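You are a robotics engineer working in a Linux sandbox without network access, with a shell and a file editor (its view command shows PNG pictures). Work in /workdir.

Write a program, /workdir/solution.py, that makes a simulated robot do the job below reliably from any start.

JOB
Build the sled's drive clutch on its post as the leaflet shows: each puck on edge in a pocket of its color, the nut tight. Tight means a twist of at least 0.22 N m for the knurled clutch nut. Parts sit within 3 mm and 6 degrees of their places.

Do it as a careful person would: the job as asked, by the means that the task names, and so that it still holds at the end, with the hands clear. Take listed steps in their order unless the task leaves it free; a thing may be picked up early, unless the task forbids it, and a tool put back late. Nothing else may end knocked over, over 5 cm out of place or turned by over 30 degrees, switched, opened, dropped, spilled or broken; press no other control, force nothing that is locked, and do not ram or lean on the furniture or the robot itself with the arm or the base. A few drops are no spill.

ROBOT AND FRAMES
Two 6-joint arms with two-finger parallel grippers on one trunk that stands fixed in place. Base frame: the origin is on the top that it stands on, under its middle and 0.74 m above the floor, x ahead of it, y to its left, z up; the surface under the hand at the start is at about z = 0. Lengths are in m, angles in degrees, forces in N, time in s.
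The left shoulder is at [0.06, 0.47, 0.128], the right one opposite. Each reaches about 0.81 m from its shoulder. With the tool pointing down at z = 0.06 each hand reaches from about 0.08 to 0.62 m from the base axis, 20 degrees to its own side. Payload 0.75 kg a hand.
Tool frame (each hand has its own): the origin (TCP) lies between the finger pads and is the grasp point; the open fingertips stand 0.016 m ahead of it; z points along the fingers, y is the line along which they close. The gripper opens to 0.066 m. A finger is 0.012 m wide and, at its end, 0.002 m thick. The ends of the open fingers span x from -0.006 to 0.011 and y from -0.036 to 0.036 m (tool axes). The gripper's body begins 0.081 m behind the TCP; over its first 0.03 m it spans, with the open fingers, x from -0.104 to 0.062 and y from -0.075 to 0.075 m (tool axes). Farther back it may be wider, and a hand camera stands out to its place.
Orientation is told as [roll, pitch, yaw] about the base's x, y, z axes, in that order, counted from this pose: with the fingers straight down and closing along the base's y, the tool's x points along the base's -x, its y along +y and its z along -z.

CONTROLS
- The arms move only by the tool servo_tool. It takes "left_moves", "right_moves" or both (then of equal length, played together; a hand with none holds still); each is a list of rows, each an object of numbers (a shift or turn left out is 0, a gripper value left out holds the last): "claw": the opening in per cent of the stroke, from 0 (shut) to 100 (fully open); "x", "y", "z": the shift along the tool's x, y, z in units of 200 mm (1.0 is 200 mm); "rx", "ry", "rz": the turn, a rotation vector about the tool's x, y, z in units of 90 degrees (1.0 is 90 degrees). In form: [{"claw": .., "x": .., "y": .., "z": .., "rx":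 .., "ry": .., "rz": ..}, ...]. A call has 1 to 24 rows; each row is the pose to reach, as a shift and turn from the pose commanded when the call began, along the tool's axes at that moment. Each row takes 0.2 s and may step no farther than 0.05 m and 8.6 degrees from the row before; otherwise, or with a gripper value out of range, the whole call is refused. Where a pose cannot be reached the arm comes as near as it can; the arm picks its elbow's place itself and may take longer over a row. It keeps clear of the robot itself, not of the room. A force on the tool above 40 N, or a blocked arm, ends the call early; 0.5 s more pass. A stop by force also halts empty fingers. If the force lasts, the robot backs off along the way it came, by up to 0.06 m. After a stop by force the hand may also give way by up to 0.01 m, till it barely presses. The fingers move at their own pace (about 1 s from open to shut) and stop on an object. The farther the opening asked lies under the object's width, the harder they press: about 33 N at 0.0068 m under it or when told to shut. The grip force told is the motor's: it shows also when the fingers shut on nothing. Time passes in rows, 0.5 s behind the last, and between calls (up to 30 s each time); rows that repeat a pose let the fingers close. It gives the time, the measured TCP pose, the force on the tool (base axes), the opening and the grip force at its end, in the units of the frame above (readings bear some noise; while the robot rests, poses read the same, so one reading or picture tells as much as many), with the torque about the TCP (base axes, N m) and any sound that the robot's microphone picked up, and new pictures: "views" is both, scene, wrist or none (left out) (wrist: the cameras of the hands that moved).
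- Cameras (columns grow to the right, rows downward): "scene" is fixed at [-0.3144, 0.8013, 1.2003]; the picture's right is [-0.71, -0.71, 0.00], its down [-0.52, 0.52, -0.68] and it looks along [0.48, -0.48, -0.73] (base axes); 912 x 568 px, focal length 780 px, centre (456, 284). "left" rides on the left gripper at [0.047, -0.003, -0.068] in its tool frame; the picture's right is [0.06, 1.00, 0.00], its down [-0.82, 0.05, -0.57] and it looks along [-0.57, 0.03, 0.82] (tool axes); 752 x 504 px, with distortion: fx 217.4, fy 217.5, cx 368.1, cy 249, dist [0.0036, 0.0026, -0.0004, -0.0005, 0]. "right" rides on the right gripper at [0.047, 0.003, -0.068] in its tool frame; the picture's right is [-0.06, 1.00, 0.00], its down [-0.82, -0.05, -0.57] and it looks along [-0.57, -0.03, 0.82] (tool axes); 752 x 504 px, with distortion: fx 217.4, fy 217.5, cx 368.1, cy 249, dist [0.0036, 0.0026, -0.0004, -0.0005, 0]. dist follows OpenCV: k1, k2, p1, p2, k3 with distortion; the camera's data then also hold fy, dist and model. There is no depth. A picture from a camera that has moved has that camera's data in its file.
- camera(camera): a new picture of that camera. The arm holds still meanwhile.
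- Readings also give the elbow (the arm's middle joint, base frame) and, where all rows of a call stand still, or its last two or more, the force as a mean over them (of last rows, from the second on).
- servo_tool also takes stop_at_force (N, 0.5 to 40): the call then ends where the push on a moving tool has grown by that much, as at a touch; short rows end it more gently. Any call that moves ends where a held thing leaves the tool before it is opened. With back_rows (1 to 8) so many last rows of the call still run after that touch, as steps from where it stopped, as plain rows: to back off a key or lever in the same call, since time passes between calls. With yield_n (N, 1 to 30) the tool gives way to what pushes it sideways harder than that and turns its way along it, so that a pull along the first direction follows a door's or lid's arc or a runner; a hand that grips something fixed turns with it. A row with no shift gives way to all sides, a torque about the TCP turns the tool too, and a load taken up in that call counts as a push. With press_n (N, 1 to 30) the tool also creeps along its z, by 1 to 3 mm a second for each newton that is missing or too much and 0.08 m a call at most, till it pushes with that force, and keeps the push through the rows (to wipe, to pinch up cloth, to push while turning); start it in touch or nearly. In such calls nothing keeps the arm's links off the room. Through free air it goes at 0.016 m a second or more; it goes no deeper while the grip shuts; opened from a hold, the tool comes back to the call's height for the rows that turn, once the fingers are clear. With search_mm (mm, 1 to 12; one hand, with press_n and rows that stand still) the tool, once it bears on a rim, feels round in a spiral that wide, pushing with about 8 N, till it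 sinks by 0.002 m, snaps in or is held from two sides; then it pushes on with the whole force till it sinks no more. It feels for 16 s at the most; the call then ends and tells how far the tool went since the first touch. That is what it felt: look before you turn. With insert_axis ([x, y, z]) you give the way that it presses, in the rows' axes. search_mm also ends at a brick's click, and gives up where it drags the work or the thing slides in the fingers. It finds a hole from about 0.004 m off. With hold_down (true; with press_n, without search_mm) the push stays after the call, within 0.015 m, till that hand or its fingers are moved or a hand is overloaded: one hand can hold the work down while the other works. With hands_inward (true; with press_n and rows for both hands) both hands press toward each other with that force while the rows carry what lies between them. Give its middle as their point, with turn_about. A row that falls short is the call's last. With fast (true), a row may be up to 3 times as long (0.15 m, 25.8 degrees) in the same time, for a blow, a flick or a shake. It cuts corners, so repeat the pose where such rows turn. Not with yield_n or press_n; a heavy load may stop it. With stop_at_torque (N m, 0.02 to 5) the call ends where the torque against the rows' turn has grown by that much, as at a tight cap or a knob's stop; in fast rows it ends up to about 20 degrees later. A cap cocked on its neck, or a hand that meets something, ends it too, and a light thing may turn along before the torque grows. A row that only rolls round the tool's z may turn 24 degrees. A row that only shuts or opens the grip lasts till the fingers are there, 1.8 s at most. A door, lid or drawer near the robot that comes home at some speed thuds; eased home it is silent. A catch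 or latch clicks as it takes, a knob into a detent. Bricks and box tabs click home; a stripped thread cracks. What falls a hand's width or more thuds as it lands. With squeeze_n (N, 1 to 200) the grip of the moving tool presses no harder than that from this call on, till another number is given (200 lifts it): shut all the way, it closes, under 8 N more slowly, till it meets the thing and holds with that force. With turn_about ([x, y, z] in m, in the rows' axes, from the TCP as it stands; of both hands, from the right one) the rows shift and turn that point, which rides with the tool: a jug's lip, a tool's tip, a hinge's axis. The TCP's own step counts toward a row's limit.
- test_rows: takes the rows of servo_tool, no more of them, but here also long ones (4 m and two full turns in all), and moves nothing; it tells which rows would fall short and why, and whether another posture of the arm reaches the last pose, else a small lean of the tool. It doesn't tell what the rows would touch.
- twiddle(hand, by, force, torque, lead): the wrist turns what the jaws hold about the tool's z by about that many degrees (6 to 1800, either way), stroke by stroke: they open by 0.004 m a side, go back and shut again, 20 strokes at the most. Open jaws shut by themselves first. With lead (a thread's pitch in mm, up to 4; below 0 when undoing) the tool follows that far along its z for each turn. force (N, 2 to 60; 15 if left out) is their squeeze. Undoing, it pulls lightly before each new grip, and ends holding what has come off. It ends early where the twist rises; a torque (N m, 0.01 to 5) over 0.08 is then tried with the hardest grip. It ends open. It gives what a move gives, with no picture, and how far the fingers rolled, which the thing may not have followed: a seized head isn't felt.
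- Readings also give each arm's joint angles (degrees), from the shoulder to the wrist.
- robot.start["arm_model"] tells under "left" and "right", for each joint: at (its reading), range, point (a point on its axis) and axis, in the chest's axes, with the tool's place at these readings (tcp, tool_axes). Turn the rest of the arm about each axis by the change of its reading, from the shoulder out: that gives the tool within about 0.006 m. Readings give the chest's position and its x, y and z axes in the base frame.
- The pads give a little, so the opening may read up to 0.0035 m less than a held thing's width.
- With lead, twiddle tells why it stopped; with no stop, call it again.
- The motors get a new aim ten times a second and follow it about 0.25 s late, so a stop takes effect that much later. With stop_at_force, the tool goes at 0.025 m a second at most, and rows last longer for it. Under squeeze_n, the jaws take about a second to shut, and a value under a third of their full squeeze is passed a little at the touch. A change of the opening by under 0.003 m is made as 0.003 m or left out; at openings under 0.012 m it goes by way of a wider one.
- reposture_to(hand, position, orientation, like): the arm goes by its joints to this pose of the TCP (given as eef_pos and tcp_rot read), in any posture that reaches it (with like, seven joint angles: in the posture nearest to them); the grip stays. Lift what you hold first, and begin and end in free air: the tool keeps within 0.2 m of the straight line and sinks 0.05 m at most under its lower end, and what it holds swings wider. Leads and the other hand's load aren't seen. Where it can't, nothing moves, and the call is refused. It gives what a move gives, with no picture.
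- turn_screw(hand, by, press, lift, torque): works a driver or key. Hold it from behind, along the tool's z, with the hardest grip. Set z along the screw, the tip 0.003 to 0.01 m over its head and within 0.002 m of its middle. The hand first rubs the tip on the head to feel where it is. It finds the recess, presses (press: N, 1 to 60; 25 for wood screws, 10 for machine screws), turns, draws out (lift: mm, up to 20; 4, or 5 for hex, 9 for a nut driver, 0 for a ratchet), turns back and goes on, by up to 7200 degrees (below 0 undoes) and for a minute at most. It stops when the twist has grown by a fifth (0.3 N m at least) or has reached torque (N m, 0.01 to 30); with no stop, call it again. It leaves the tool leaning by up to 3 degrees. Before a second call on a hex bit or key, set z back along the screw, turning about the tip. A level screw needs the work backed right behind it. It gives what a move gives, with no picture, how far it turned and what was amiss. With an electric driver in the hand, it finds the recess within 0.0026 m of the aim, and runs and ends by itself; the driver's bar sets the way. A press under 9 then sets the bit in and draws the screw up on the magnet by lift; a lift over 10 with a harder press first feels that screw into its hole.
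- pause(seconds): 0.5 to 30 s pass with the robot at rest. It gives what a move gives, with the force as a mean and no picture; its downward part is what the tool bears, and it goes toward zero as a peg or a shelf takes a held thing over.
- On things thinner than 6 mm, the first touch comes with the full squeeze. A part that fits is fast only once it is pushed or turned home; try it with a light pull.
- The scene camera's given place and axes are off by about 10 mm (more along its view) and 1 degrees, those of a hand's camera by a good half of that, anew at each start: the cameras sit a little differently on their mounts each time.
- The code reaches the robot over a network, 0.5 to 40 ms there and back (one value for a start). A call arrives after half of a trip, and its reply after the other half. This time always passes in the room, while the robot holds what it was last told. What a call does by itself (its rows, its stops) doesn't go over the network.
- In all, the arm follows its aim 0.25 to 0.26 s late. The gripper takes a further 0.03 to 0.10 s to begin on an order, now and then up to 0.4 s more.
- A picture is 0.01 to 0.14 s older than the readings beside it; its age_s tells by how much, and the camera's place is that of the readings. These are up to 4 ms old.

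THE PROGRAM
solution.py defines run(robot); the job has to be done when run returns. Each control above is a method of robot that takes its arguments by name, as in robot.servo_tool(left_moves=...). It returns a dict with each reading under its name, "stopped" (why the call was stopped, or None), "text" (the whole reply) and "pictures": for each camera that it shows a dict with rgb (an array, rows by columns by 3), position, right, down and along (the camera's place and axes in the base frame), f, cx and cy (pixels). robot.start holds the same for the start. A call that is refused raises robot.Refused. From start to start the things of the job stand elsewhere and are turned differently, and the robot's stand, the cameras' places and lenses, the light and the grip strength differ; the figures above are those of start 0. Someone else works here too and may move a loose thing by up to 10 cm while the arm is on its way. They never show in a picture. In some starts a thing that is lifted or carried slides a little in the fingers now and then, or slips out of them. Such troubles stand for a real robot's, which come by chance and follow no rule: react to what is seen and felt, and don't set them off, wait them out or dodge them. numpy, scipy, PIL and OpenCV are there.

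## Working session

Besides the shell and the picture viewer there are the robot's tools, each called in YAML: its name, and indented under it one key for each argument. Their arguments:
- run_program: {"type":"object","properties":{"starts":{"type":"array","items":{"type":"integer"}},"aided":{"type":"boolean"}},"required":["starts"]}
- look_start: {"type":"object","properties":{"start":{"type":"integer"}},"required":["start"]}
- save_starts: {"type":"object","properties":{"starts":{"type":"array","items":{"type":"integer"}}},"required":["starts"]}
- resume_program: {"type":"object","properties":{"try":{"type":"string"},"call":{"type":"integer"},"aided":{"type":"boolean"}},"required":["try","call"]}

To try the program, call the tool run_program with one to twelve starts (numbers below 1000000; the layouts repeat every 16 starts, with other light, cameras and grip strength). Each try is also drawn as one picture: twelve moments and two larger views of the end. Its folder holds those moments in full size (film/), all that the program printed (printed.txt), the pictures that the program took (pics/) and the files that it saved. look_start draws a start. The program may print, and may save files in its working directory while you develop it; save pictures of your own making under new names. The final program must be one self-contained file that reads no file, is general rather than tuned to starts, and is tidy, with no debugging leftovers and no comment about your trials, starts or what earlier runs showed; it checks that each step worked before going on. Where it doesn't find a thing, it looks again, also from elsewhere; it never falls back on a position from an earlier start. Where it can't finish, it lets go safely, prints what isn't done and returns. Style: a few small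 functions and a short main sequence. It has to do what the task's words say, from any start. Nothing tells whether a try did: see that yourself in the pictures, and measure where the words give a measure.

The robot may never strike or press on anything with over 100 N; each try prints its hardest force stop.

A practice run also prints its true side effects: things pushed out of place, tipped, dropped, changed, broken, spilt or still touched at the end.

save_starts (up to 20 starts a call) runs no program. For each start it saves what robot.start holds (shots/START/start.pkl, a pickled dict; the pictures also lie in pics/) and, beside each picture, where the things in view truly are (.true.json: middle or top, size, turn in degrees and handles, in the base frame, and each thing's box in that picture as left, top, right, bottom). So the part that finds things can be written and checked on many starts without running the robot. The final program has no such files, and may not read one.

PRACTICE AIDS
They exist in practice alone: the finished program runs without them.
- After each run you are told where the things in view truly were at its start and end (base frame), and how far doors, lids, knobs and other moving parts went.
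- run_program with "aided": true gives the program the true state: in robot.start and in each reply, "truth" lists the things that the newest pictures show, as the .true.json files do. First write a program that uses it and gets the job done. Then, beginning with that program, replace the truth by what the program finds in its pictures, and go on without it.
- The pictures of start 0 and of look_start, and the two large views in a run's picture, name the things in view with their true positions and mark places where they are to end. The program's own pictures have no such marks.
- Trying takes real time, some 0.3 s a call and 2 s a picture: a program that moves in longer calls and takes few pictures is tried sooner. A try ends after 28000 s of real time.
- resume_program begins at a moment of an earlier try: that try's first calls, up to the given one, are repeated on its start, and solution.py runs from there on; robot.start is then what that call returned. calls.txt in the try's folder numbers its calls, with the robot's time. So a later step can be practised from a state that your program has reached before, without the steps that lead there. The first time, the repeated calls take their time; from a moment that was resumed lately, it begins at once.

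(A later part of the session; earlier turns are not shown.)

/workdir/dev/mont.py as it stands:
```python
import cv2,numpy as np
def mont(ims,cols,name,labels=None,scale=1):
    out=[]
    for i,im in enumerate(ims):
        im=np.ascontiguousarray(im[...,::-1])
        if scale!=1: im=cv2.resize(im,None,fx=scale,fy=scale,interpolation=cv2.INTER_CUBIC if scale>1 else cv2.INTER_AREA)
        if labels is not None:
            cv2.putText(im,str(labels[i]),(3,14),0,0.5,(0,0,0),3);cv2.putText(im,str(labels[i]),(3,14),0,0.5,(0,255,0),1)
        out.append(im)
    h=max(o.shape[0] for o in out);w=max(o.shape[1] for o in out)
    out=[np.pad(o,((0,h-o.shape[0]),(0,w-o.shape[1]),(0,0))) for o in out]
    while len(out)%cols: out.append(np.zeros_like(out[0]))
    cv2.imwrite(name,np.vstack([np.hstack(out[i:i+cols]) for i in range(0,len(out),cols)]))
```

```bash
cd /workdir; cat dev/ctx.sh; grep -v '^   !!' runs/022_start9/dev.txt | cut -c1-200 | head -150
```

```text
#!/bin/bash
# ctx.sh RUNDIR [before] [after]: the log around each mishap and at the end
grep -v '^    \|^  File\|changed by as much' /workdir/runs/$1/dev.txt | grep -B${2:-4} -A${3:-3} 'MISHAP\|Traceback' | cut -c1-190
  stack #11 [256.9  81.9   1.6] tilt [0.  0.1] yaw 0.2 m0.79
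  stack #12 [255.8  83.5  -0.3] tilt [ 0.1 -0. ] yaw 0.0 m0.75
  stack #13 [256.1  82.7   0.5] tilt [0.2 0. ] yaw -0.0 m0.72
  stack #14 [257.7  82.8   0.8] tilt [-0.   0.1] yaw 0.0 m0.74
  stack #15 [256.8  83.9  -0.2] tilt [-0.   0.1] yaw -0.0 m0.81
  stack #16 [256.9  82.1  -0.4] tilt [0.2 0. ] yaw -0.0 m0.80
  checkpoint ===== 0 call 39 t 105
  seen #17 bronze bushing [157.3  23.5  -0.5] tilt 1 m0.74 TRUE [151  24] z0 tilt0
  gripped left [ 1.  -0.2 14. ] open 34.8 tipz 13.5 lean 0 F30
  held #18 shift [ 0.3  0.  -1.2] turn [-0.3  1.1 -0. ] m0.64 open 34.8
  stack #18 [257.   82.7  -0.5] tilt [ 0.2 -0. ] yaw 0.0 m0.71
  sighted [ 12.3 -27.7] z171.7 tilt [ 0.3 -1.3] TRUE [12. 23.] z170 tilt1
  held #19 shift [ 0.2  0.1 -0.3] turn [-1.  -0.5  0. ] m0.63 open 34.8
  stack #19 [257.1  82.   -0.2] tilt [0.2 0. ] yaw -0.0 m0.74
  sighted [-0.5  1.8] z138.2 tilt [-0.8 -0.1] TRUE [0. 2.] z137 tilt0
  settled [0.1 0.5] z136.8 tilt [-0.9 -0. ] call 59
  through [0.2 0.3] z124.1 tilt [-0.2 -1.6] TRUE [0. 0.] z122 tilt2
  held #20 shift [-0.1  0.   0.8] turn [ 0.4  0.8 -0. ] m0.56 open 34.8
  low [-0.1 -0.1] z51.8 tilt [-0.  -0.1] call 62
  stack #21 [256.9  81.9  -0.4] tilt [0.2 0. ] yaw -0.0 m0.68
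  seated #21 bronze bushing [-0.4  0.3  2.2] a1 m0.83 TRUE [250  80] z36 tilt0
  checkpoint ===== 1 call 67 t 165
  seen #22 white thrust washer [420.1 -55.3  13.6] tilt 1 m0.84 TRUE [415 -55] z14 tilt0
  gripped right [ 1.  -0.  -1.5] open 42.9 tipz 12.1 lean 0 F31
  aside right [105.  -40.    0.1] got [106.7 -38.1  -0.7] [-0.3  2.1 -0.1]
  seen #23 white thrust washer [109.9 -39.1   1.1] tilt 0 m0.72 TRUE [102 -39] z0 tilt0
  gripped left [3.6 0.  0.8] open 42.0 tipz 1.9 lean 1 F31
  held #24 shift [-0.7  0.1  0. ] turn [ 0.2 -1.2  0. ] m0.62 open 42.0
  stack #24 [257.1  82.6  -0.6] tilt [0.1 0. ] yaw -0.0 m0.64
  sighted [ 13.9 -27.1] z171.6 tilt [-0.3  1.1] TRUE [ 14. -27.] z170 tilt0
  held #25 shift [-0.1 -0.1  0.6] turn [-0.  -1.9 -0. ] m0.58 open 42.0
  stack #25 [257.1  81.7  -0.3] tilt [0.1 0. ] yaw -0.0 m0.66
  sighted [-1.3 -0.4] z137.9 tilt [-0.9  1.8] TRUE [-1. -1.] z137 tilt1
  settled [0. 0.] z137.8 tilt [-1.1  1.5] call 115
  through [ 0.1 -0.2] z123.7 tilt [-0.3 -0.2] TRUE [0. 0.] z122 tilt3
  held #26 shift [-0.3  0.1  0.8] turn [-0.1 -1.9 -0. ] m0.54 open 42.0
  low [-0.1 -0. ] z61.9 tilt [-0.1  0.1] call 118
  stack #27 [257.1  82.   -0.5] tilt [ 0.1 -0. ] yaw -0.0 m0.63
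  seated #27 white thrust washer [ 0.2  0.5 -0.2] a2 m0.46 TRUE [250  80] z58 tilt0
  checkpoint ===== 2 call 123 t 282
  seen #28 sliding sheave [100.2 244.3   2.1] tilt 0 m0.75 TRUE [ 96 246] z0 tilt0
  gripped left [-0.8 -0.  35.4] open 37.4 tipz 37.5 lean 0 F31
  held #29 shift [-0.   0.1 -0.1] turn [-0.1  0.  -0. ] m0.68 open 37.4
  sighted [ 15.  -26.5] z163.0 tilt [ 0.2 -0.9] TRUE [ 15. -27.] z161 tilt1
  held #30 shift [0. 0. 0.] turn [0. 0. 0.] m0.70 open 37.4
  sighted [-0.2 -0.2] z137.3 tilt [ 0.2 -0.2] TRUE [0. 0.] z135 tilt0
  settled [-0.2 -0.2] z137.3 tilt [ 0.2 -0.2] call 137
  through [-0.1 -0.7] z127.0 tilt [ 0.9 -1.5] TRUE [ 0. -1.] z122 tilt2
  held #31 shift [ 0.  0. -0.] turn [-0.  0. -0.] m0.70 open 37.4
  low [ 0.3 -0.9] z63.6 tilt [-0.3  0.3] call 140
  stack #32 [257.5  81.5   0. ] tilt [-0.1  0.4] yaw -17.3 m0.65
  seated #32 sliding sheave [ 0.  -0.4  0. ] a0 m0.76 TRUE [250  79] z62 tilt0
  checkpoint ===== 3 call 145 t 325
  seen #33 black spring seat [ 424.5 -117.3   13.2] tilt 0 m0.59 TRUE [ 416 -123] z14 tilt0
  gripped left [-3.6  0.  -5.5] open 52.2 tipz 6.7 lean 30 F30
  aside left [330.  215.    2.5] got [331.1 212.8   3.7] [-0.6  0.7 -0.4]
  seen #34 black spring seat [331.8 211.9   1.7] tilt 0 m0.52 TRUE [326 209] z0 tilt0
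  gripped left [ 0.8 -0.   0.5] open 51.9 tipz 2.5 lean 20 F31
  held #35 shift [-3.6 -0.2  1. ] turn [-0.4  1.   0.1] m0.55 open 51.9
  stack #35 [257.4  81.8   1.1] tilt [-0.2  0.5] yaw -17.4 m0.58
  sighted [ 14.8 -29.8] z171.1 tilt [ 0.7 -0.9] TRUE [ 15. -32.] z169 tilt0
  held #36 shift [-0.3  0.1  0.3] turn [-0.1 -1.   0. ] m0.47 open 51.9
  stack #36 [257.5  80.9   1.9] tilt [-0.  0.] yaw -17.2 m0.48
  sighted [ 1.8 -0. ] z119.2 tilt [-0.9  0.9] TRUE [ 3. -2.] z117 tilt1
  settled [0.1 0. ] z119.2 tilt [-0.6  0.6] call 189
  through [-0.1  0.3] z106.7 tilt [ 0.6 -0.6] TRUE [ 1. -1.] z96 tilt16
  held #37 shift [-0.3  0.1  1.8] turn [-0.1 79.5  0.2] m0.31 open 51.9
  MISHAP 191 the black spring seat has caught on the post
  held #38 shift [-1.5  0.4  2.9] turn [  0.4 -60.6  -1. ] m0.36 open 51.9
  aside left [330.  215.    3.1] got [331.3 214.1   4.4] [-1.6  0.9 -1.4]
  seen #39 black spring seat [323.4 213.9  -5.7] tilt 0 m0.13 TRUE [344 115] z0 tilt0
  MISHAP 209 the black spring seat isn't where it was
  found #40 black spring seat [345.2 121.1  14. ] tilt 0 m0.44 TRUE [344 115] z0 tilt0
  seen #41 black spring seat [350.4 119.1   1.9] tilt 0 m0.47 TRUE [344 115] z0 tilt0
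  gripped left [-0.6 -0.  -0.2] open 51.9 tipz 1.5 lean 20 F29
  held #42 shift [0.  0.  0.4] turn [-0.1 31.   0.1] m0.36 open 51.9
  MISHAP 232 the black spring seat has swung in the fingers
  held #43 shift [-0.2 -0.2  0.4] turn [-0.4 -0.   0.5] m0.44 open 51.9
  aside left [330.  215.    7.9] got [333.4 214.2   5.8] [-1.6  0.  -0.3]
  seen #44 black spring seat [334.2 212.4   1.6] tilt 0 m0.52 TRUE [329 209] z0 tilt0
  gripped left [0.6 0.  0.7] open 52.8 tipz 2.5 lean 20 F31
  held #45 shift [-0.2  0.  -0.1] turn [ 0.2 -0.  -0.1] m0.52 open 52.8
  stack #45 [257.2  81.8   1. ] tilt [-0.2  0.3] yaw -17.6 m0.57
  sighted [ 14.1 -28.4] z172.6 tilt [0.3 0.2] TRUE [ 14. -30.] z171 tilt1
  held #46 shift [-0.8  0.3  1. ] turn [-0.7 -2.5  0.3] m0.52 open 52.8
  stack #46 [257.6  80.8   1.8] tilt [0. 0.] yaw -17.3 m0.45
  sighted [-1.3 -0. ] z118.9 tilt [-2.3  1.4] TRUE [-1. -1.] z118 tilt1
  settled [-0.1  0.5] z119.0 tilt [-2.5  1.4] call 267
  through [-0.2  0.6] z105.5 tilt [-1.2  0.2] TRUE [0. 0.] z105 tilt1
  held #47 shift [ 1.1 -0.2 -1.5] turn [ 0.4  2.6 -0.1] m0.42 open 52.8
  low [0.5 0.8] z95.7 tilt [-0.1  0.2] call 270
  stack #48 [257.3  81.6   0.1] tilt [0.  0.5] yaw -17.2 m0.62
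  seated #48 black spring seat [-0.4  0.1  0. ] a2 m0.47 TRUE [251  80] z80 tilt0
  checkpoint ===== 4 call 275 t 588
  seen #49 clutch spring [149.6 112.2   1.1] tilt 0 m0.69 TRUE [143 113] z0 tilt0
  gripped left [ 5.6  0.  12.1] open 49.3 tipz 14.3 lean 20 F30
  held #50 shift [ 0.9  0.1 -0.2] turn [ 0.1  1.1 -0. ] m0.60 open 49.3
  stack #50 [257.6  81.6   0.8] tilt [-0.3  0.6] yaw -17.3 m0.62
  sighted [ 13.6 -27. ] z170.6 tilt [ 0.8 -0.7] TRUE [ 13. -27.] z171 tilt0
  held #51 shift [-0.1 -0.1 -0.9] turn [ 0.1 -0.8 -0. ] m0.49 open 49.3
  stack #51 [257.5  81.    1.7] tilt [0. 0.] yaw -17.2 m0.56
  sighted [-0.1  2.2] z119.6 tilt [-0.6  0.5] TRUE [1. 1.] z119 tilt1
  settled [0.1 0.5] z119.0 tilt [-0.7  0.8] call 288
  through [0.  0.4] z105.6 tilt [ 0.5 -0.4] TRUE [1. 0.] z106 tilt0
  held #52 shift [-0.2 -0.  -0.1] turn [-0.1 -0.7  0. ] m0.53 open 49.3
  low [0.6 0.4] z84.2 tilt [-0.1  0. ] call 291
  stack #53 [257.6  81.2   0.3] tilt [0.2 0.3] yaw -17.1 m0.60
  seated #53 clutch spring [ 0.6 -0.2 -1.8] a1 m0.75 TRUE [251  80] z84 tilt0
  checkpoint ===== 5 call 296 t 630
  seen #54 black spring seat [ 420.2 -205.8   10.7] tilt 32 m0.66 TRUE [ 415 -205] z14 tilt0
  seen #55 black spring seat [ 421.4 -195.1   25.4] tilt 64 m0.77 TRUE [ 415 -205] z14 tilt0
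  seen #56 black spring seat [ 420.3 -206.6   11.8] tilt 15 m0.59 TRUE [ 415 -205] z14 tilt0
  seen #57 black spring seat [ 420.  -206.2   12.6] tilt 39 m0.66 TRUE [ 415 -205] z14 tilt0
  gripped right [-1.3 -0.   0.5] open 52.5 tipz 13.1 lean 0 F30
  aside right [105.  -70.    3.1] got [105.3 -65.7   1.3] [-0.2 -1.1  0.5]
  seen #58 black spring seat [112.4 -64.2   1.6] tilt 0 m0.61 TRUE [106 -65] z0 tilt0
  gripped left [ 0.7  0.  -1.5] open 52.8 tipz 0.1 lean 1 F31
  held #59 shift [-0.2 -0.4  0.1] turn [ 0.1  1.1 -0. ] m0.57 open 52.8
  stack #59 [257.4  81.8  -0.1] tilt [0.1 0.4] yaw -17.2 m0.65
  sighted [ 13.7 -27.4] z172.9 tilt [ 0.7 -0.7] TRUE [ 14. -28.] z171 tilt0
  held #60 shift [-0.3  0.7  1.4] turn [ 0.7 -2.6 -0. ] m0.49 open 52.8
  stack #60 [257.2  81.1   0.6] tilt [-0. -0.] yaw -17.2 m0.55
  sighted [1.6 0.7] z120.5 tilt [-1.8  2.7] TRUE [ 2. -1.] z120 tilt1
  settled [0.5 0.1] z119.3 tilt [-1.7  2.5] call 353
  through [0.2 0.1] z107.8 tilt [-0.6  1.5] TRUE [ 0. -1.] z108 tilt0
  held #61 shift [ 0.4  0.1 -0.8] turn [0.2 0.6 0. ] m0.45 open 52.8
  low [0.2 0.1] z107.8 tilt [-0.6  1.5] call 355
  stack #62 [257.5  81.6  -0.1] tilt [-0.1  0.5] yaw -17.1 m0.65
  seated #62 black spring seat [ 0.1 -0.8 -1.2] a2 m0.52 TRUE [250  80] z108 tilt0
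  checkpoint ===== 6 call 360 t 784
  seen #63 red puck [214.5 -53.3  19. ] tilt 90 m0.55 TRUE [205 -55] z19 tilt90
  seen #64 red puck [214.1 -52.7  19.3] tilt 89 m0.62 TRUE [205 -55] z19 tilt90
  gripped left [-0.1  0.  -0.7] open 14.8 tipz 18.6 lean 30 F31
  aside left [315.  200.   13.4] got [317.2 198.4  13.8] [-2.3  1.5 -0.4]
  seen #65 red puck [316.9 203.1  15.4] tilt 88 m0.72 TRUE [311 200] z14 tilt90
  gripped left [1.2 0.  0.8] open 14.8 tipz 16.5 lean 20 F31
  held #66 shift [-0.5  0.3  0.9] turn [-0.1 -0.1 -0.3] m0.62 open 14.8
  stack #66 [255.9  82.9  -0.4] tilt [0.1 0.1] yaw -17.4 m0.52
  sighted [2.  0.9] z168.8 tilt [0.4 0.9] TRUE [ 46. -16.] z168 tilt90
  stack #67 [255.8  82.4   0.1] tilt [0.  0.1] yaw -17.2 m0.50
  sighted [-0.6  1.8] z111.4 tilt [-0.   1.1] TRUE [ 44. -16.] z112 tilt90
  settled [-0.1  0.2] z110.5 tilt [0.4 0.9] call 401
  low [-0.5  0.2] z93.9 tilt [ 0.3 -0.3] call 402
  stack #68 [255.9  83.1   0.1] tilt [0.1 0.1] yaw -17.0 m0.56
  seated #68 red puck [ 1.1 -0.1 -0.2] a1 m0.46 TRUE [294  66] z94 tilt90
  checkpoint ===== 7 call 407 t 877
  seen #69 blue puck [ 209.8 -150.3   17.8] tilt 90 m0.67 TRUE [ 205 -151] z19 tilt90
  gripped right [1.2 0.  0.7] open 14.8 tipz 18.5 lean 0 F30
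  aside right [105.  -40.   14.8] got [105.  -38.5  13.1] [ 0.6  0.9 -1.2]
  seen #70 blue puck [111.  -41.8  14.9] tilt 90 m0.68 TRUE [103 -42] z14 tilt90
```

```bash
cd /workdir; for s in 8 12 15; do echo == $s; grep -v '^   !!' runs/022_start$s/dev.txt | cut -c1-170 | awk '/===== 1 /,/===== 2 /' | head -60; done; cat dev/resume.py; cat dev/ev.py
```

```text
== 8
  checkpoint ===== 1 call 58 t 153
  seen #22 white thrust washer [516.1  47.7  15.7] tilt 0 m0.70 TRUE [514  55] z14 tilt0
  gripped left [-1.3  0.  -3.5] open 42.8 tipz 12.0 lean 20 F33
  held #23 shift [-0.9  0.  -0. ] turn [-0.3 -0.4  0.1] m0.65 open 42.8
  stack #23 [353.2 173.6   0.6] tilt [-0.  -0.3] yaw 0.0 m0.68
  sighted [ 20.3 -21.3] z173.0 tilt [-0.8  0.1] TRUE [ 21. -21.] z171 tilt0
  held #24 shift [0. 0. 0.] turn [ 0.  -0.1 -0. ] m0.60 open 42.8
  stack #24 [354.1 173.9   0.5] tilt [-0.1 -0.2] yaw -0.0 m0.65
  sighted [0.3 0.1] z139.7 tilt [-0.1  0.3] TRUE [ 1. -0.] z138 tilt1
  settled [ 0.2 -0.3] z138.5 tilt [-0.   0.2] call 73
  through [ 0.4 -1.1] z126.9 tilt [ 1.1 -0.7] TRUE [ 1. -1.] z117 tilt18
  held #25 shift [ 2.2 -0.1 -3.4] turn [-0.3 17.1  0.1] m0.42 open 42.8
  MISHAP 75 the white thrust washer has caught on the post
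  held #26 shift [-1.7  0.   2.9] turn [ 0.2 -1.4 -0.1] m0.49 open 42.8
  aside left [405.  320.    2.8] got [405.7 319.9   4.4] [2.2 0.  1.5]
  seen #27 white thrust washer [407.8 319.5   1.6] tilt 1 m0.74 TRUE [402 325] z0 tilt0
  gripped left [ 0.9 -0.   0.1] open 42.3 tipz 1.6 lean 0 F32
  held #28 shift [-0.6  0.1 -0.1] turn [ 0.4 -0.3  0. ] m0.67 open 42.2
  stack #28 [353.4 174.   -0.1] tilt [-0.  -0.3] yaw -0.0 m0.64
  sighted [ 22.5 -22.1] z171.2 tilt [0.2 0.4] TRUE [ 23. -21.] z169 tilt1
  held #29 shift [ 0.3 -0.1 -0.4] turn [-0.4  0.3 -0. ] m0.61 open 42.2
  stack #29 [353.5 173.6   0.4] tilt [-0.1 -0.2] yaw -0.0 m0.60
  sighted [-0.6  0.4] z138.9 tilt [ 0.  -0.4] TRUE [-0. -0.] z137 tilt2
  settled [ 0.1 -0.6] z137.8 tilt [-0.1 -0.2] call 109
  through [-0.   0.1] z123.5 tilt [ 1.4 -1.9] TRUE [-0. -0.] z120 tilt6
  held #30 shift [ 0.  -0.   0.6] turn [-0.2  0.2 -0. ] m0.40 open 42.2
  low [-0.2  0.5] z63.4 tilt [ 0.1 -0.1] call 112
  stack #31 [353.4 173.8  -0. ] tilt [-0.  -0.3] yaw -0.0 m0.58
  seated #31 white thrust washer [-0.6  1.5  0.3] a1 m0.40 TRUE [350 180] z58 tilt0
  checkpoint ===== 2 call 117 t 268
== 12
  checkpoint ===== 1 call 64 t 176
  seen #23 white thrust washer [522.7 -61.6  18.7] tilt 1 m0.67 TRUE [515 -55] z14 tilt0
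  gripped right [-2.  -0.  -1.7] open 42.8 tipz 16.3 lean 30 F33
  aside right [105.  -25.    2.4] got [104.9 -22.    5.8] [ 0.3  0.4 -0.9]
  seen #24 white thrust washer [ 99.4 -22.4  -1.4] tilt 0 m0.65 TRUE [ 97 -21] z0 tilt0
  gripped left [-0.   0.   0.2] open 42.1 tipz -1.1 lean 0 F32
  held #25 shift [-0.   0.1  0.1] turn [ 0.6 -1.8  0. ] m0.66 open 42.1
  stack #25 [352.1  78.1   0.1] tilt [-0.  -0.1] yaw -0.0 m0.66
  sighted [ 18.2 -24.4] z171.7 tilt [-0.6  1.9] TRUE [ 18. -24.] z170 tilt1
  held #26 shift [ 0.1 -0.  -0.1] turn [ 0.  -0.4  0. ] m0.67 open 42.1
  stack #26 [352.2  77.9   0.2] tilt [-0.1 -0.1] yaw -0.0 m0.65
  sighted [-0.2 -0.9] z142.6 tilt [-0.4  0.7] TRUE [-0. -1.] z141 tilt1
  settled [-0.2 -0.4] z135.9 tilt [ 0.2 -0.1] call 113
  through [-0.1 -0.2] z128.4 tilt [ 0.7 -0.8] TRUE [-0. -1.] z126 tilt3
  held #27 shift [-0.1  0.1  0.6] turn [ 0.  -1.7  0. ] m0.58 open 42.1
  low [0.4 0.2] z64.5 tilt [ 0.2 -0.1] call 116
  stack #28 [351.8  77.7  -0.2] tilt [-0.  -0.3] yaw -0.0 m0.59
  seated #28 white thrust washer [-0.3  0.8  0.3] a2 m0.41 TRUE [350  80] z58 tilt0
  checkpoint ===== 2 call 121 t 294
== 15
  checkpoint ===== 1 call 112 t 271
  seen #24 white thrust washer [516.4  29.2  15.5] tilt 0 m0.70 TRUE [515  45] z14 tilt0
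  gripped left [-0.6 -0.  -1.4] open 42.7 tipz 14.0 lean 20 F33
  held #25 shift [ 0.   0.1 -0.2] turn [ 0.3  0.3 -0.1] m0.60 open 42.7
  stack #25 [355.4 168.2   0.6] tilt [ 0.1 -0. ] yaw 0.0 m0.55
  sighted [ 21.2 -21.4] z175.2 tilt [0.1 0.2] TRUE [ 22. -21.] z174 tilt0
  held #26 shift [-0.3 -0.   0.5] turn [ 0.2 -0.8 -0.1] m0.50 open 42.7
  stack #26 [355.6 168.    0.5] tilt [0. 0.] yaw 0.0 m0.62
  sighted [-0.2 -1. ] z140.8 tilt [-0.6  1. ] TRUE [-0. -1.] z140 tilt0
  settled [-0.1  0.5] z138.2 tilt [-0.1  0.6] call 124
  through [ 0.4 -0. ] z128.1 tilt [ 0.8 -0.3] TRUE [ 1. -0.] z123 tilt7
  held #27 shift [ 1.  -0.3 -1.8] turn [-0.   5.9  0. ] m0.47 open 42.7
  MISHAP 127 the left arm was stopped in row 12 (left hand): the held thing left the tool
  stack #28 [355.5 168.2  -0.2] tilt [ 0.1 -0. ] yaw 0.0 m0.34
  seated #28 white thrust washer [-0.3 -2.2 -0.8] a1 m0.32 TRUE [353 182] z106 tilt43
  checkpoint ===== 2 call 133 t 312
"""resume.py RUNDIR CHECKPOINT [exp.py]: builds solution.py to go on from a checkpoint; prints the call number"""
import sys,pickle,zlib,base64,glob,py_compile
d=pickle.load(open(f'/workdir/runs/{sys.argv[1]}/log.pkl','rb'));key=int(sys.argv[2]) if sys.argv[2].isdigit() else sys.argv[2]
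n,b=d['check'][key]
src=''.join(open(f).read() for f in sorted(glob.glob('/workdir/dev/src/*.py')))
src+='\nSTATE=%r\nBASE=%d\n'%(base64.b64encode(zlib.compress(b)).decode(),n)
src+=open(sys.argv[3]).read() if len(sys.argv)>3 else 'def resume(bench, name, *rest): build(bench)\n'
open('/workdir/solution.py','w').write(src+open('/workdir/dev/wrap.py').read());py_compile.compile('/workdir/solution.py',doraise=True)
print('call',n,list(d['check']))
"""ev.py RUNDIR idx... : overlays of the logged fits"""
from off import *
def show(r,idx,out='/workdir/v/ev.png',cols=3,sc=3,pad=25,tags=None):
    P={p.name:p for p in RINGS+PUCKS};ims=[]
    for i in idx:
        v=r.view(i);items=[(P[n].outline,pl) for tag,j,n,pl in r.d['events'] if j==i and (tags is None or tag in tags)]
        im=overlay(v,items,sc=sc,pad=pad).copy();cv2.putText(im,str(i),(5,20),0,.7,(255,255,0),2);ims.append(im)
    mont(ims,cols,out)
if __name__=='__main__':
    tags=os.environ.get('TAGS');show(Run('/workdir/runs/'+sys.argv[1]),[int(a) for a in sys.argv[2:]],tags=tags and tags.split(','),cols=int(os.environ.get('COLS',3)),pad=int(os.environ.get('PAD',25)),sc=int(os.environ.get('SC',3)))
```

```bash
cd /workdir; sed -n 73,78p runs/022_start8/calls.txt | cut -c1-200; sed -n 124,129p runs/022_start15/calls.txt | cut -c1-200;  sed -n 189,193p runs/022_start9/calls.txt | cut -c1-200; cp solution.py dev/sol_022.py
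cat > solution.py <<'E'
def run(robot):
    o = robot.start["left_opening"]
    r = robot.servo_tool(left_moves=[{"claw": min(100, 100 * (o + 0.013) / 0.066)}] * 8, views="wrist")
    print(o, r["text"][-200:])
    r = robot.pause(seconds=3)
    robot.camera(camera="left")
E
```

```text
73 181.4 s servo_tool
74 184.0 s servo_tool
75 184.0 s camera
76 185.0 s reposture_to
77 185.7 s reposture_to
78 188.9 s servo_tool
124 296.1 s servo_tool
125 298.6 s servo_tool
126 298.6 s camera
127 301.8 s servo_tool
128 302.5 s reposture_to
129 303.2 s reposture_to
189 411.7 s servo_tool
190 414.2 s servo_tool
191 414.3 s camera
192 415.3 s reposture_to
193 416.0 s reposture_to
```

resume_program:
  try: "022_start8"
  call: 75
  aided: true

```text
start 8: the program ran to its end; ended at 190 s after 3 calls; force stops 0; side effects: none; picture: runs/023_start8/film.png
truly, at the start (base frame, m): bronze bushing middle [0.201, 0.129, 0.011], turned 5.0 degrees; white thrust washer middle [0.514, 0.055, 0.016], turned -86.0 degrees; sliding sheave middle [0.356, 0.458, 0.026], turned 4.0 degrees; black spring seat middle [0.515, -0.03, 0.016], turned -90.0 degrees; black spring seat middle [0.515, -0.105, 0.016], turned -90.0 degrees; yellow clutch spring middle [0.24, 0.247, 0.012], turned -73.0 degrees; red clutch puck middle [0.305, 0.045, 0.019], turned -180.0 degrees; blue clutch puck middle [0.305, -0.051, 0.019], turned -180.0 degrees; red clutch puck middle [0.305, -0.003, 0.019], turned -180.0 degrees; blue clutch puck middle [0.305, -0.147, 0.019], turned -180.0 degrees; red clutch puck middle [0.305, -0.099, 0.019], turned -180.0 degrees; blue clutch puck middle [0.305, -0.195, 0.019], turned -180.0 degrees; stepped steel collar middle [0.42, 0.037,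 0.009], turned -2.0 degrees; clutch cover middle [0.536, 0.567, 0.008], turned 97.0 degrees; steel clutch washer middle [0.515, -0.175, 0.016], turned -90.0 degrees; knurled clutch nut middle [0.137, 0.07, 0.008], turned -105.0 degrees
truly, at the end (base frame, m): bronze bushing middle [0.35, 0.18, 0.047], turned 47.0 degrees; white thrust washer middle [0.35, 0.18, 0.126], turned -70.0 degrees; sliding sheave middle [0.356, 0.458, 0.026], turned 4.0 degrees; black spring seat middle [0.515, -0.03, 0.016], turned -90.0 degrees; black spring seat middle [0.515, -0.105, 0.016], turned -90.0 degrees; yellow clutch spring middle [0.24, 0.247, 0.012], turned -73.0 degrees; red clutch puck middle [0.305, 0.045, 0.019], turned -180.0 degrees; blue clutch puck middle [0.305, -0.051, 0.019], turned -180.0 degrees; red clutch puck middle [0.305, -0.003, 0.019], turned -180.0 degrees; blue clutch puck middle [0.305, -0.147, 0.019], turned -180.0 degrees; red clutch puck middle [0.305, -0.099, 0.019], turned -180.0 degrees; blue clutch puck middle [0.305, -0.195, 0.019], turned -180.0 degrees; stepped steel collar middle [0.42, 0.037, 0.009], turned -2.0 degrees; clutch cover middle [0.536, 0.567, 0.008], turned 97.0 degrees; steel clutch washer middle [0.515, -0.175, 0.016], turned -90.0 degrees; knurled clutch nut middle [0.137, 0.07, 0.008], turned -105.0 degrees
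0.0428 ow: [-0.0301, -0.4929, 0.4188]
left joints allow a turn about the tool's z of: [170.0, -180.0]
chest position: [-0.0001, 0.0002, 0.1281]
chest axes: [[1.0, 0.0, 0.0], [0.0, 1.0, 0.0], [0.0, 0.0, 1.0]]
```

resume_program:
  try: "022_start15"
  call: 126
  aided: true

```text
start 15: the program ran to its end; ended at 304 s after 3 calls; force stops 0; side effects: none; picture: runs/024_start15/film.png
truly, at the start (base frame, m): bronze bushing middle [0.402, 0.093, 0.011], turned -67.0 degrees; white thrust washer middle [0.515, 0.045, 0.016], turned -90.0 degrees; sliding sheave middle [0.256, 0.43, 0.026], turned -85.0 degrees; black spring seat middle [0.515, -0.03, 0.016], turned -90.0 degrees; black spring seat middle [0.515, -0.105, 0.016], turned -90.0 degrees; yellow clutch spring middle [0.511, 0.16, 0.012], turned 26.0 degrees; red clutch puck middle [0.305, 0.045, 0.019], turned -180.0 degrees; blue clutch puck middle [0.305, -0.051, 0.019], turned -180.0 degrees; red clutch puck middle [0.305, -0.003, 0.019], turned -180.0 degrees; blue clutch puck middle [0.305, -0.147, 0.019], turned -180.0 degrees; red clutch puck middle [0.305, -0.099, 0.019], turned -180.0 degrees; blue clutch puck middle [0.305, -0.195, 0.019], turned -180.0 degrees; stepped steel collar middle [0.391, -0.005, 0.009], turned 54.0 degrees; clutch cover middle [0.595, 0.542, 0.008], turned -148.0 degrees; steel clutch washer middle [0.515, -0.175, 0.016], turned -90.0 degrees; knurled clutch nut middle [0.223, -0.013, 0.008], turned -136.0 degrees
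truly, at the end (base frame, m): bronze bushing middle [0.35, 0.18, 0.047], turned -60.0 degrees; white thrust washer middle [0.35, 0.18, 0.06], turned -78.0 degrees; sliding sheave middle [0.256, 0.43, 0.026], turned -85.0 degrees; black spring seat middle [0.515, -0.03, 0.016], turned -90.0 degrees; black spring seat middle [0.515, -0.105, 0.016], turned -90.0 degrees; yellow clutch spring middle [0.511, 0.16, 0.012], turned 26.0 degrees; red clutch puck middle [0.305, 0.045, 0.019], turned -180.0 degrees; blue clutch puck middle [0.112, -0.02, 0.014], turned 114.0 degrees; red clutch puck middle [0.305, -0.003, 0.019], turned -180.0 degrees; blue clutch puck middle [0.305, -0.147, 0.019], turned -180.0 degrees; red clutch puck middle [0.305, -0.099, 0.019], turned -180.0 degrees; blue clutch puck middle [0.305, -0.195, 0.019], turned -180.0 degrees; stepped steel collar middle [0.391, -0.005, 0.009], turned 54.0 degrees; clutch cover middle [0.149, 0.117, 0.008], turned 110.0 degrees; steel clutch washer middle [0.515, -0.175, 0.016], turned -90.0 degrees; knurled clutch nut middle [0.223, -0.013, 0.008], turned -136.0 degrees
0.0427 lbow: [-0.0279, -0.4921, 0.42]
left joints allow a turn about the tool's z of: [170.0, -170.0]
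chest position: [-0.0002, -0.0001, 0.128]
chest axes: [[1.0, 0.0, 0.0], [0.0, 1.0, 0.0], [0.0, 0.0, 1.0]]
```

resume_program:
  try: "022_start9"
  call: 191
  aided: true

```text
start 9: the program ran to its end; ended at 420 s after 3 calls; force stops 0; side effects: none; picture: runs/025_start9/film.png
truly, at the start (base frame, m): bronze bushing middle [0.151, 0.024, 0.011], turned 161.0 degrees; white thrust washer middle [0.415, -0.055, 0.016], turned -90.0 degrees; sliding sheave middle [0.096, 0.246, 0.026], turned -4.0 degrees; black spring seat middle [0.416, -0.123, 0.016], turned -89.0 degrees; black spring seat middle [0.415, -0.205, 0.016], turned -90.0 degrees; yellow clutch spring middle [0.143, 0.113, 0.012], turned 101.0 degrees; red clutch puck middle [0.205, -0.055, 0.019], turned -180.0 degrees; blue clutch puck middle [0.205, -0.151, 0.019], turned -180.0 degrees; red clutch puck middle [0.205, -0.103, 0.019], turned -180.0 degrees; blue clutch puck middle [0.205, -0.247, 0.019], turned -180.0 degrees; red clutch puck middle [0.205, -0.199, 0.019], turned -180.0 degrees; blue clutch puck middle [0.205, -0.295, 0.019], turned -180.0 degrees; stepped steel collar middle [0.505, -0.194, 0.009], turned -74.0 degrees; clutch cover middle [0.346, 0.467, 0.008], turned 169.0 degrees; steel clutch washer middle [0.415, -0.275, 0.016], turned -90.0 degrees; knurled clutch nut middle [0.276, -0.361, 0.008], turned 104.0 degrees
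truly, at the end (base frame, m): sliding sheave middle [0.25, 0.079, 0.088], turned 12.0 degrees; black spring seat middle [0.251, 0.079, 0.106], turned -145.0 degrees; black spring seat middle [0.415, -0.205, 0.016], turned -90.0 degrees; yellow clutch spring middle [0.143, 0.113, 0.012], turned 101.0 degrees; red clutch puck middle [0.205, -0.055, 0.019], turned -180.0 degrees; blue clutch puck middle [0.205, -0.151, 0.019], turned -180.0 degrees; red clutch puck middle [0.205, -0.103, 0.019], turned -180.0 degrees; blue clutch puck middle [0.205, -0.247, 0.019], turned -180.0 degrees; red clutch puck middle [0.205, -0.199, 0.019], turned -180.0 degrees; blue clutch puck middle [0.205, -0.295, 0.019], turned -180.0 degrees; stepped steel collar middle [0.505, -0.194, 0.009], turned -74.0 degrees; clutch cover middle [0.346, 0.467, 0.008], turned 169.0 degrees; steel clutch washer middle [0.415, -0.275, 0.016], turned -90.0 degrees; knurled clutch nut middle [0.276, -0.361, 0.008], turned 104.0 degrees; cracked wheel middle [0.35, -0.52, 0.022], turned -90.0 degrees; clutch leaflet middle [0.562, 0.182, 0.133], turned -91.0 degrees
0.0519 t_elbow: [-0.036, -0.492, 0.4179]
left joints allow a turn about the tool's z of: [170.0, -170.0]
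chest position: [-0.0, 0.0001, 0.1278]
chest axes: [[1.0, 0.0, 0.0], [0.0, 1.0, 0.0], [0.0, 0.0, 1.0]]
```

```bash
cd /workdir; for d in runs/018* runs/019* runs/020* runs/022*; do [ -f $d/dev.txt ] && awk -v d=$(basename $d) '/checkpoint/{c=$3} /gripped/{g=$0; sub(/.*tipz/,"tipz",g)} /^  settled/{s=$0; sub(/ *settled/,"",s); sub(/ call.*/,"",s)} /^  through/{ if (c==1||c==3) {t=$0; sub(/ *through/,"",t); print d, c, g, "|", s, "|", t}}' $d/dev.txt; done | sort -k2,2 -s | cut -c1-190
```

```text
018_start0 1 tipz 13.6 lean 20 F32 |  [0.1 0.3] z136.7 tilt [0.  0.5] [-2.3  1.  -1.6] |  [0.3 0.6] z123.2 tilt [ 0. -0.] TRUE [-0. -0.] z121 tilt2
018_start3 1 tipz 14.2 lean 20 F31 |  [ 0.2 -0.5] z135.8 tilt [-0.   0.1] [ 0.8  0.1 -1.4] |  [-0.4  0.5] z123.4 tilt [-0.1 -0.1] TRUE [-0. -0.] z122 tilt1
018_start4 1 tipz 14.4 lean 21 F33 |  [-0.2 -0.1] z135.9 tilt [0.  0.1] [ 2.  -2.1  0.7] |  [ 0.  -0.4] z123.1 tilt [ 0.2 -0. ] TRUE [-0. -1.] z121 tilt1
018_start6 1 tipz 12.6 lean 20 F32 |  [0.  0.6] z135.1 tilt [ 0.  -0.1] [-1.7  0.4 -1.7] |  [ 0.3 -0.4] z126.7 tilt [-0.2  0.3] TRUE [ 0. -0.] z120 tilt11
018_start6 1 tipz 0.3 lean 0 F32 |  [ 0.8 -0. ] z135.6 tilt [ 0.  -0.1] [ 0.9 -0.6 -0.5] |  [-0.3 -0.6] z123.9 tilt [-0.1  0.2] TRUE [ 0. -0.] z122 tilt1
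018_start7 1 tipz 15.0 lean 20 F32 |  [ 0.4 -0. ] z136.7 tilt [-0.3  0.2] [ 0.8 -0.6  0.9] |  [-0.2 -0.1] z123.9 tilt [-0.1  0.2] TRUE [-0.  0.] z119 tilt7
019_start10 1 tipz 12.2 lean 20 F32 |  [0.1 2.2] z134.9 tilt [ 0.2 -0.3] [-2.   0.9 -2.3] |  [ 0.3 -0.6] z127.5 tilt [-0.1  0.2] TRUE [ 1. -1.] z121 tilt12
019_start10 1 tipz 0.7 lean 1 F32 |  [0.  0.6] z136.4 tilt [-0.2  0.2] [ 0.8  0.  -0.2] |  [0.2 0.4] z125.4 tilt [-0.1  0.1] TRUE [-0. -0.] z123 tilt3
019_start11 1 tipz 16.1 lean 20 F32 |  [-0.4  0.2] z134.5 tilt [ 0.  -0.1] [ 0.  -1.5  0.5] |  [0.  0.6] z124.4 tilt [-0.1  0.2] TRUE [0. 0.] z121 tilt4
019_start12 1 tipz -1.8 lean 0 F33 |  [0.  0.4] z135.6 tilt [-0.3  0.6] [ 3.8 -5.7  2.5] |  [-0.7  0.6] z122.7 tilt [ 0.2 -0.1] TRUE [-1.  0.] z120 tilt2
019_start14 1 tipz 15.5 lean 20 F33 |  [0.1 0.3] z136.9 tilt [-0.1  0.1] [-1.1  1.1 -0.3] |  [-0.1 -0. ] z122.1 tilt [-0.2  0.1] TRUE [-0. -0.] z121 tilt1
019_start15 1 tipz 14.0 lean 20 F32 |  [0.3 0.2] z136.8 tilt [0.  0.1] [-1.8  1.5 -1.2] |  [ 0.7 -1.1] z123.8 tilt [-0.   0.2] TRUE [-0. -1.] z123 tilt1
019_start17 1 tipz 2.5 lean 0 F33 |  [0.2 0.2] z137.1 tilt [-0.1 -0. ] [ 0.1  1.4 -0.5] |  [ 0.1 -0.1] z124.2 tilt [-0.1  0. ] TRUE [-0.  0.] z120 tilt6
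019_start21 1 tipz 15.6 lean 20 F32 |  [-0.2 -0.4] z137.4 tilt [-0.6  0.1] [ 0.3 -0.2 -1.1] |  [0.3 0.1] z126.0 tilt [-0.4  0.1] TRUE [1. 0.] z125 tilt0
019_start8 1 tipz 15.7 lean 20 F33 |  [0.  0.4] z136.9 tilt [0.1 0.2] [-0.7  1.  -1.9] |  [-0.1 -0.6] z123.5 tilt [0.  0.1] TRUE [-0. -0.] z123 tilt1
022_start12 1 tipz -1.1 lean 0 F32 |  [-0.2 -0.4] z135.9 tilt [ 0.2 -0.1] |  [-0.1 -0.2] z128.4 tilt [ 0.7 -0.8] TRUE [-0. -1.] z126 tilt3
022_start15 1 tipz 14.0 lean 20 F33 |  [-0.1  0.5] z138.2 tilt [-0.1  0.6] |  [ 0.4 -0. ] z128.1 tilt [ 0.8 -0.3] TRUE [ 1. -0.] z123 tilt7
022_start8 1 tipz 12.0 lean 20 F33 |  [ 0.2 -0.3] z138.5 tilt [-0.   0.2] |  [ 0.4 -1.1] z126.9 tilt [ 1.1 -0.7] TRUE [ 1. -1.] z117 tilt18
022_start8 1 tipz 1.6 lean 0 F32 |  [ 0.1 -0.6] z137.8 tilt [-0.1 -0.2] |  [-0.   0.1] z123.5 tilt [ 1.4 -1.9] TRUE [-0. -0.] z120 tilt6
022_start9 1 tipz 1.9 lean 1 F31 |  [0. 0.] z137.8 tilt [-1.1  1.5] |  [ 0.1 -0.2] z123.7 tilt [-0.3 -0.2] TRUE [0. 0.] z122 tilt3
018_start0 3 tipz 4.0 lean 21 F33 |  [ 0.4 -0.2] z116.3 tilt [0.1 0.1] [ 0.8 -1.3  0.4] |  [-0.   0.1] z104.6 tilt [-0.3 -0.1] TRUE [ 1. -0.] z104 tilt1
018_start3 3 tipz 1.2 lean 0 F31 |  [-0.1  0.4] z116.5 tilt [-0.1 -0.1] [-1.5  0.6 -1.8] |  [ 0.1 -0.7] z105.3 tilt [0. 0.] TRUE [ 1. -1.] z104 tilt3
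018_start4 3 tipz 2.7 lean 11 F32 |  [ 1.2 -0. ] z117.9 tilt [0. 0.] [ 1.6 -0.8  0.6] |  [-0.9  0.7] z104.7 tilt [-0.   0.3] TRUE [-0.  0.] z104 tilt1
018_start6 3 tipz 17.0 lean 20 F32 |  [0.4 0.3] z117.6 tilt [-0.  -0.1] [-1.2  1.3 -1.8] |  [-0.1 -0.6] z107.4 tilt [-0.1  0.2] TRUE [ 0. -1.] z97 tilt15
018_start6 3 tipz 3.0 lean 20 F32 |  [-0.   0.7] z115.4 tilt [0.  0.1] [-0.1 -0.3 -0.2] |  [0.4 0. ] z105.7 tilt [ 0.1 -0.1] TRUE [ 1. -1.] z105 tilt0
018_start7 3 tipz 14.6 lean 20 F32 |  [-0.3  0. ] z117.6 tilt [-0.1  0.2] [ 0.2 -1.  -0.3] |  [0.6 0.9] z104.3 tilt [-0.2 -0. ] TRUE [-0.  1.] z104 tilt1
019_start10 3 tipz 5.9 lean 20 F32 |  [-0.4  0.6] z117.2 tilt [ 0.1 -0.2] [ 0.1  1.2 -0.5] |  [ 1.3 -1. ] z105.2 tilt [-0.2  0. ] TRUE [-0. -0.] z105 tilt1
019_start11 3 tipz 14.5 lean 20 F33 |  [0.8 1.3] z116.0 tilt [-0.  -0.2] [ 0.9 -0.7 -1. ] |  [-0.8 -0.2] z104.0 tilt [0.  0.1] TRUE [ 0. -1.] z102 tilt0
019_start12 3 tipz -1.3 lean 1 F33 |  [-1.5  1.2] z116.6 tilt [-0.  -0.2] [-2.7  2.9 -1.6] |  [ 0.4 -0.3] z104.1 tilt [0.2 0.1] TRUE [ 1. -1.] z102 tilt1
019_start14 3 tipz 0.8 lean 0 F33 |  [ 0.3 -1.2] z118.5 tilt [-0.1  0.3] [ 3.2 -4.1  2.2] |  [-1.   0.3] z103.8 tilt [0.1 0. ] TRUE [-1. -0.] z102 tilt3
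019_start15 3 tipz 1.2 lean 0 F33 |  [-0.1 -0.2] z117.4 tilt [ 0.1 -0.2] [-1.7  2.4 -2.7] |  [ 0.8 -0.4] z104.2 tilt [-0.1  0.1] TRUE [ 1. -0.] z99 tilt6
019_start17 3 tipz -0.3 lean 1 F32 |  [ 0.1 -1. ] z118.0 tilt [-0.1 -0. ] [-1.3 -0.3 -1. ] |  [0.5 0.1] z103.2 tilt [ 0.1 -0. ] TRUE [-0.  0.] z101 tilt2
019_start21 3 tipz 16.5 lean 20 F32 |  [-0.3  0.3] z117.5 tilt [-0.3  0.2] [ 0.3  1.  -1. ] |  [-0.8 -1.2] z106.8 tilt [-0.2  0.3] TRUE [-0. -1.] z98 tilt13
019_start21 3 tipz 0.9 lean 0 F32 |  [ 0.3 -0.2] z115.6 tilt [ 0.1 -0.1] [ 0.4  0.4 -0.3] |  [0.3 0.1] z105.7 tilt [-0.   0.1] TRUE [-0.  0.] z104 tilt3
019_start8 3 tipz 1.7 lean 1 F32 |  [-0.1 -0.4] z117.0 tilt [ 0.  -0.1] [ 0.6 -0.4 -0.6] |  [-0.3  0.7] z103.5 tilt [ 0.1 -0. ] TRUE [-0.  1.] z102 tilt1
022_start12 3 tipz -1.8 lean 0 F33 |  [0.1 0.4] z119.3 tilt [-1.4  2. ] |  [-0.1  0.9] z103.8 tilt [-0.5  0.4] TRUE [-0.  0.] z103 tilt1
022_start8 3 tipz 4.0 lean 20 F32 |  [-0.4  0.1] z118.9 tilt [0.3 0.5] |  [-0.8  0.8] z105.3 tilt [-0.1 -1.5] TRUE [ 1. -1.] z104 tilt1
022_start9 3 tipz 2.5 lean 20 F31 |  [0.1 0. ] z119.2 tilt [-0.6  0.6] |  [-0.1  0.3] z106.7 tilt [ 0.6 -0.6] TRUE [ 1. -1.] z96 tilt16
022_start9 3 tipz 2.5 lean 20 F31 |  [-0.1  0.5] z119.0 tilt [-2.5  1.4] |  [-0.2  0.6] z105.5 tilt [-1.2  0.2] TRUE [0. 0.] z105 tilt1
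```

```bash
cd /workdir; ls runs/023_start8/pics runs/025_start9/pics | head -20; python3 - <<'E'
import cv2,glob,numpy as np
ims=[]
for r in ('023_start8','025_start9'):
    f=sorted(glob.glob(f'runs/{r}/pics/*left.png'))[-1]; im=cv2.imread(f)[170:370,250:490]; ims.append(cv2.resize(im,None,fx=3,fy=3,interpolation=cv2.INTER_CUBIC))
cv2.imwrite('v/a.png',np.hstack(ims))
E
```

```text
runs/023_start8/pics:
095_left.json
095_left.png
096_left.json
096_left.png
098_left.json
098_left.png

runs/025_start9/pics:
225_left.json
225_left.png
226_left.json
226_left.png
228_left.json
228_left.png
```

View /workdir/v/a.png

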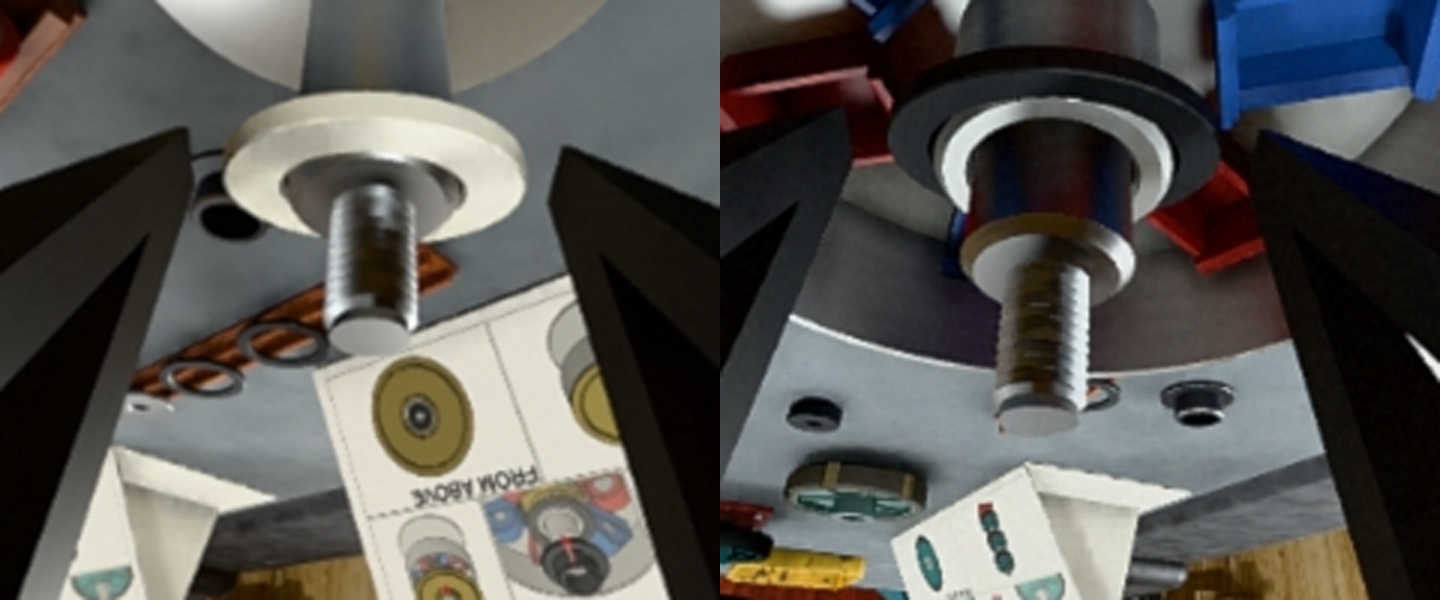

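```bash
cd /workdir/dev; cat off.py; TAGS=seen COLS=2 PAD=50 SC=3 python3 ev.py 022_start9 54 55 56 57
```

```text
"""offline helpers: load the source and a run's views"""
import glob,pickle,os,sys
sys.path.insert(0,'/workdir/dev')
from mont import mont
for _f in sorted(glob.glob('/workdir/dev/src/*.py')): exec(compile(open(_f).read(),_f,'exec'))
LOG=lambda *a:None
np.set_printoptions(precision=2,suppress=True,linewidth=200)
class Run:
    def __init__(s,n):
        s.dir=glob.glob('/workdir/runs/%03d_*'%n)[0] if isinstance(n,int) else n
        d=pickle.load(open(s.dir+'/log.pkl','rb'));s.log=d['log'];s.views=d['views'];s.start=d['start'];s.d=d
        s.files=[f for f in sorted(glob.glob(s.dir+'/pics/*.png'),key=lambda f:int(os.path.basename(f).split('_')[0])) if not os.path.basename(f).startswith('000')]
        s.pics=[p for l in s.log for p in l[2].get('pictures',{}).values()]
        s.files=s.files[-len(s.pics):]
        s.greys={};s.by={v['index']:v for v in s.views}
    def pic(s,i): return dict(s.pics[i-1],rgb=cv2.imread(s.files[i-1])[...,::-1].copy())
    def grey(s,side):
        if side not in s.greys: s.greys[side]=np.median([s.pic(v['index'])['rgb'][:200] for v in [v for v in s.views if v['side']==side][:5]],(0,1,2))
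        return s.greys[side]
    def view(s,i):
        r=s.by[i];v=View(s.pic(i),r['camera'],r['hand'],r['opening'],r['grey'] if 'grey' in r else s.grey(r['side']));v.mask_fingers();v.joints=r['joints'];v.truth=r['truth'];v.side=r['side'];v.rgb=s.pic(i)['rgb'];v.index=i
        return v
def overlay(v,items,sc=3,pad=10,gamma=.7,box=None):
    """items: (outline, place[, covers])"""
    U=[v.project(carry(it[1],visible_edges(v,*it)[0])) for it in items]
    im=cv2.resize((255*(v.rgb/255)**gamma).astype(np.uint8),None,fx=sc,fy=sc,interpolation=cv2.INTER_CUBIC)
    for k,uv in enumerate(U):
        for p in (uv+.5)*sc-.5: cv2.circle(im,(int(round(p[0])),int(round(p[1]))),1,[(0,255,0),(255,0,255),(0,255,255)][k%3],-1)
    if box is None:
        u=np.vstack(U) if U and sum(map(len,U)) else np.array([[200,100],[550,300]]);box=[max(0,u[:,0].min()-pad),max(0,u[:,1].min()-pad),u[:,0].max()+pad,u[:,1].max()+pad]
    return im[int(box[1]*sc):int(box[3]*sc),int(box[0]*sc):int(box[2]*sc)]
class FakeRobot:
    def __init__(s,start): s.start=start
    def reposture_to(s,**k): return s.start
def fake_arm(side,s=0):
    return Arm(FakeRobot(pickle.load(open(f'/workdir/shots/{s}/start.pkl','rb'))),side)
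```

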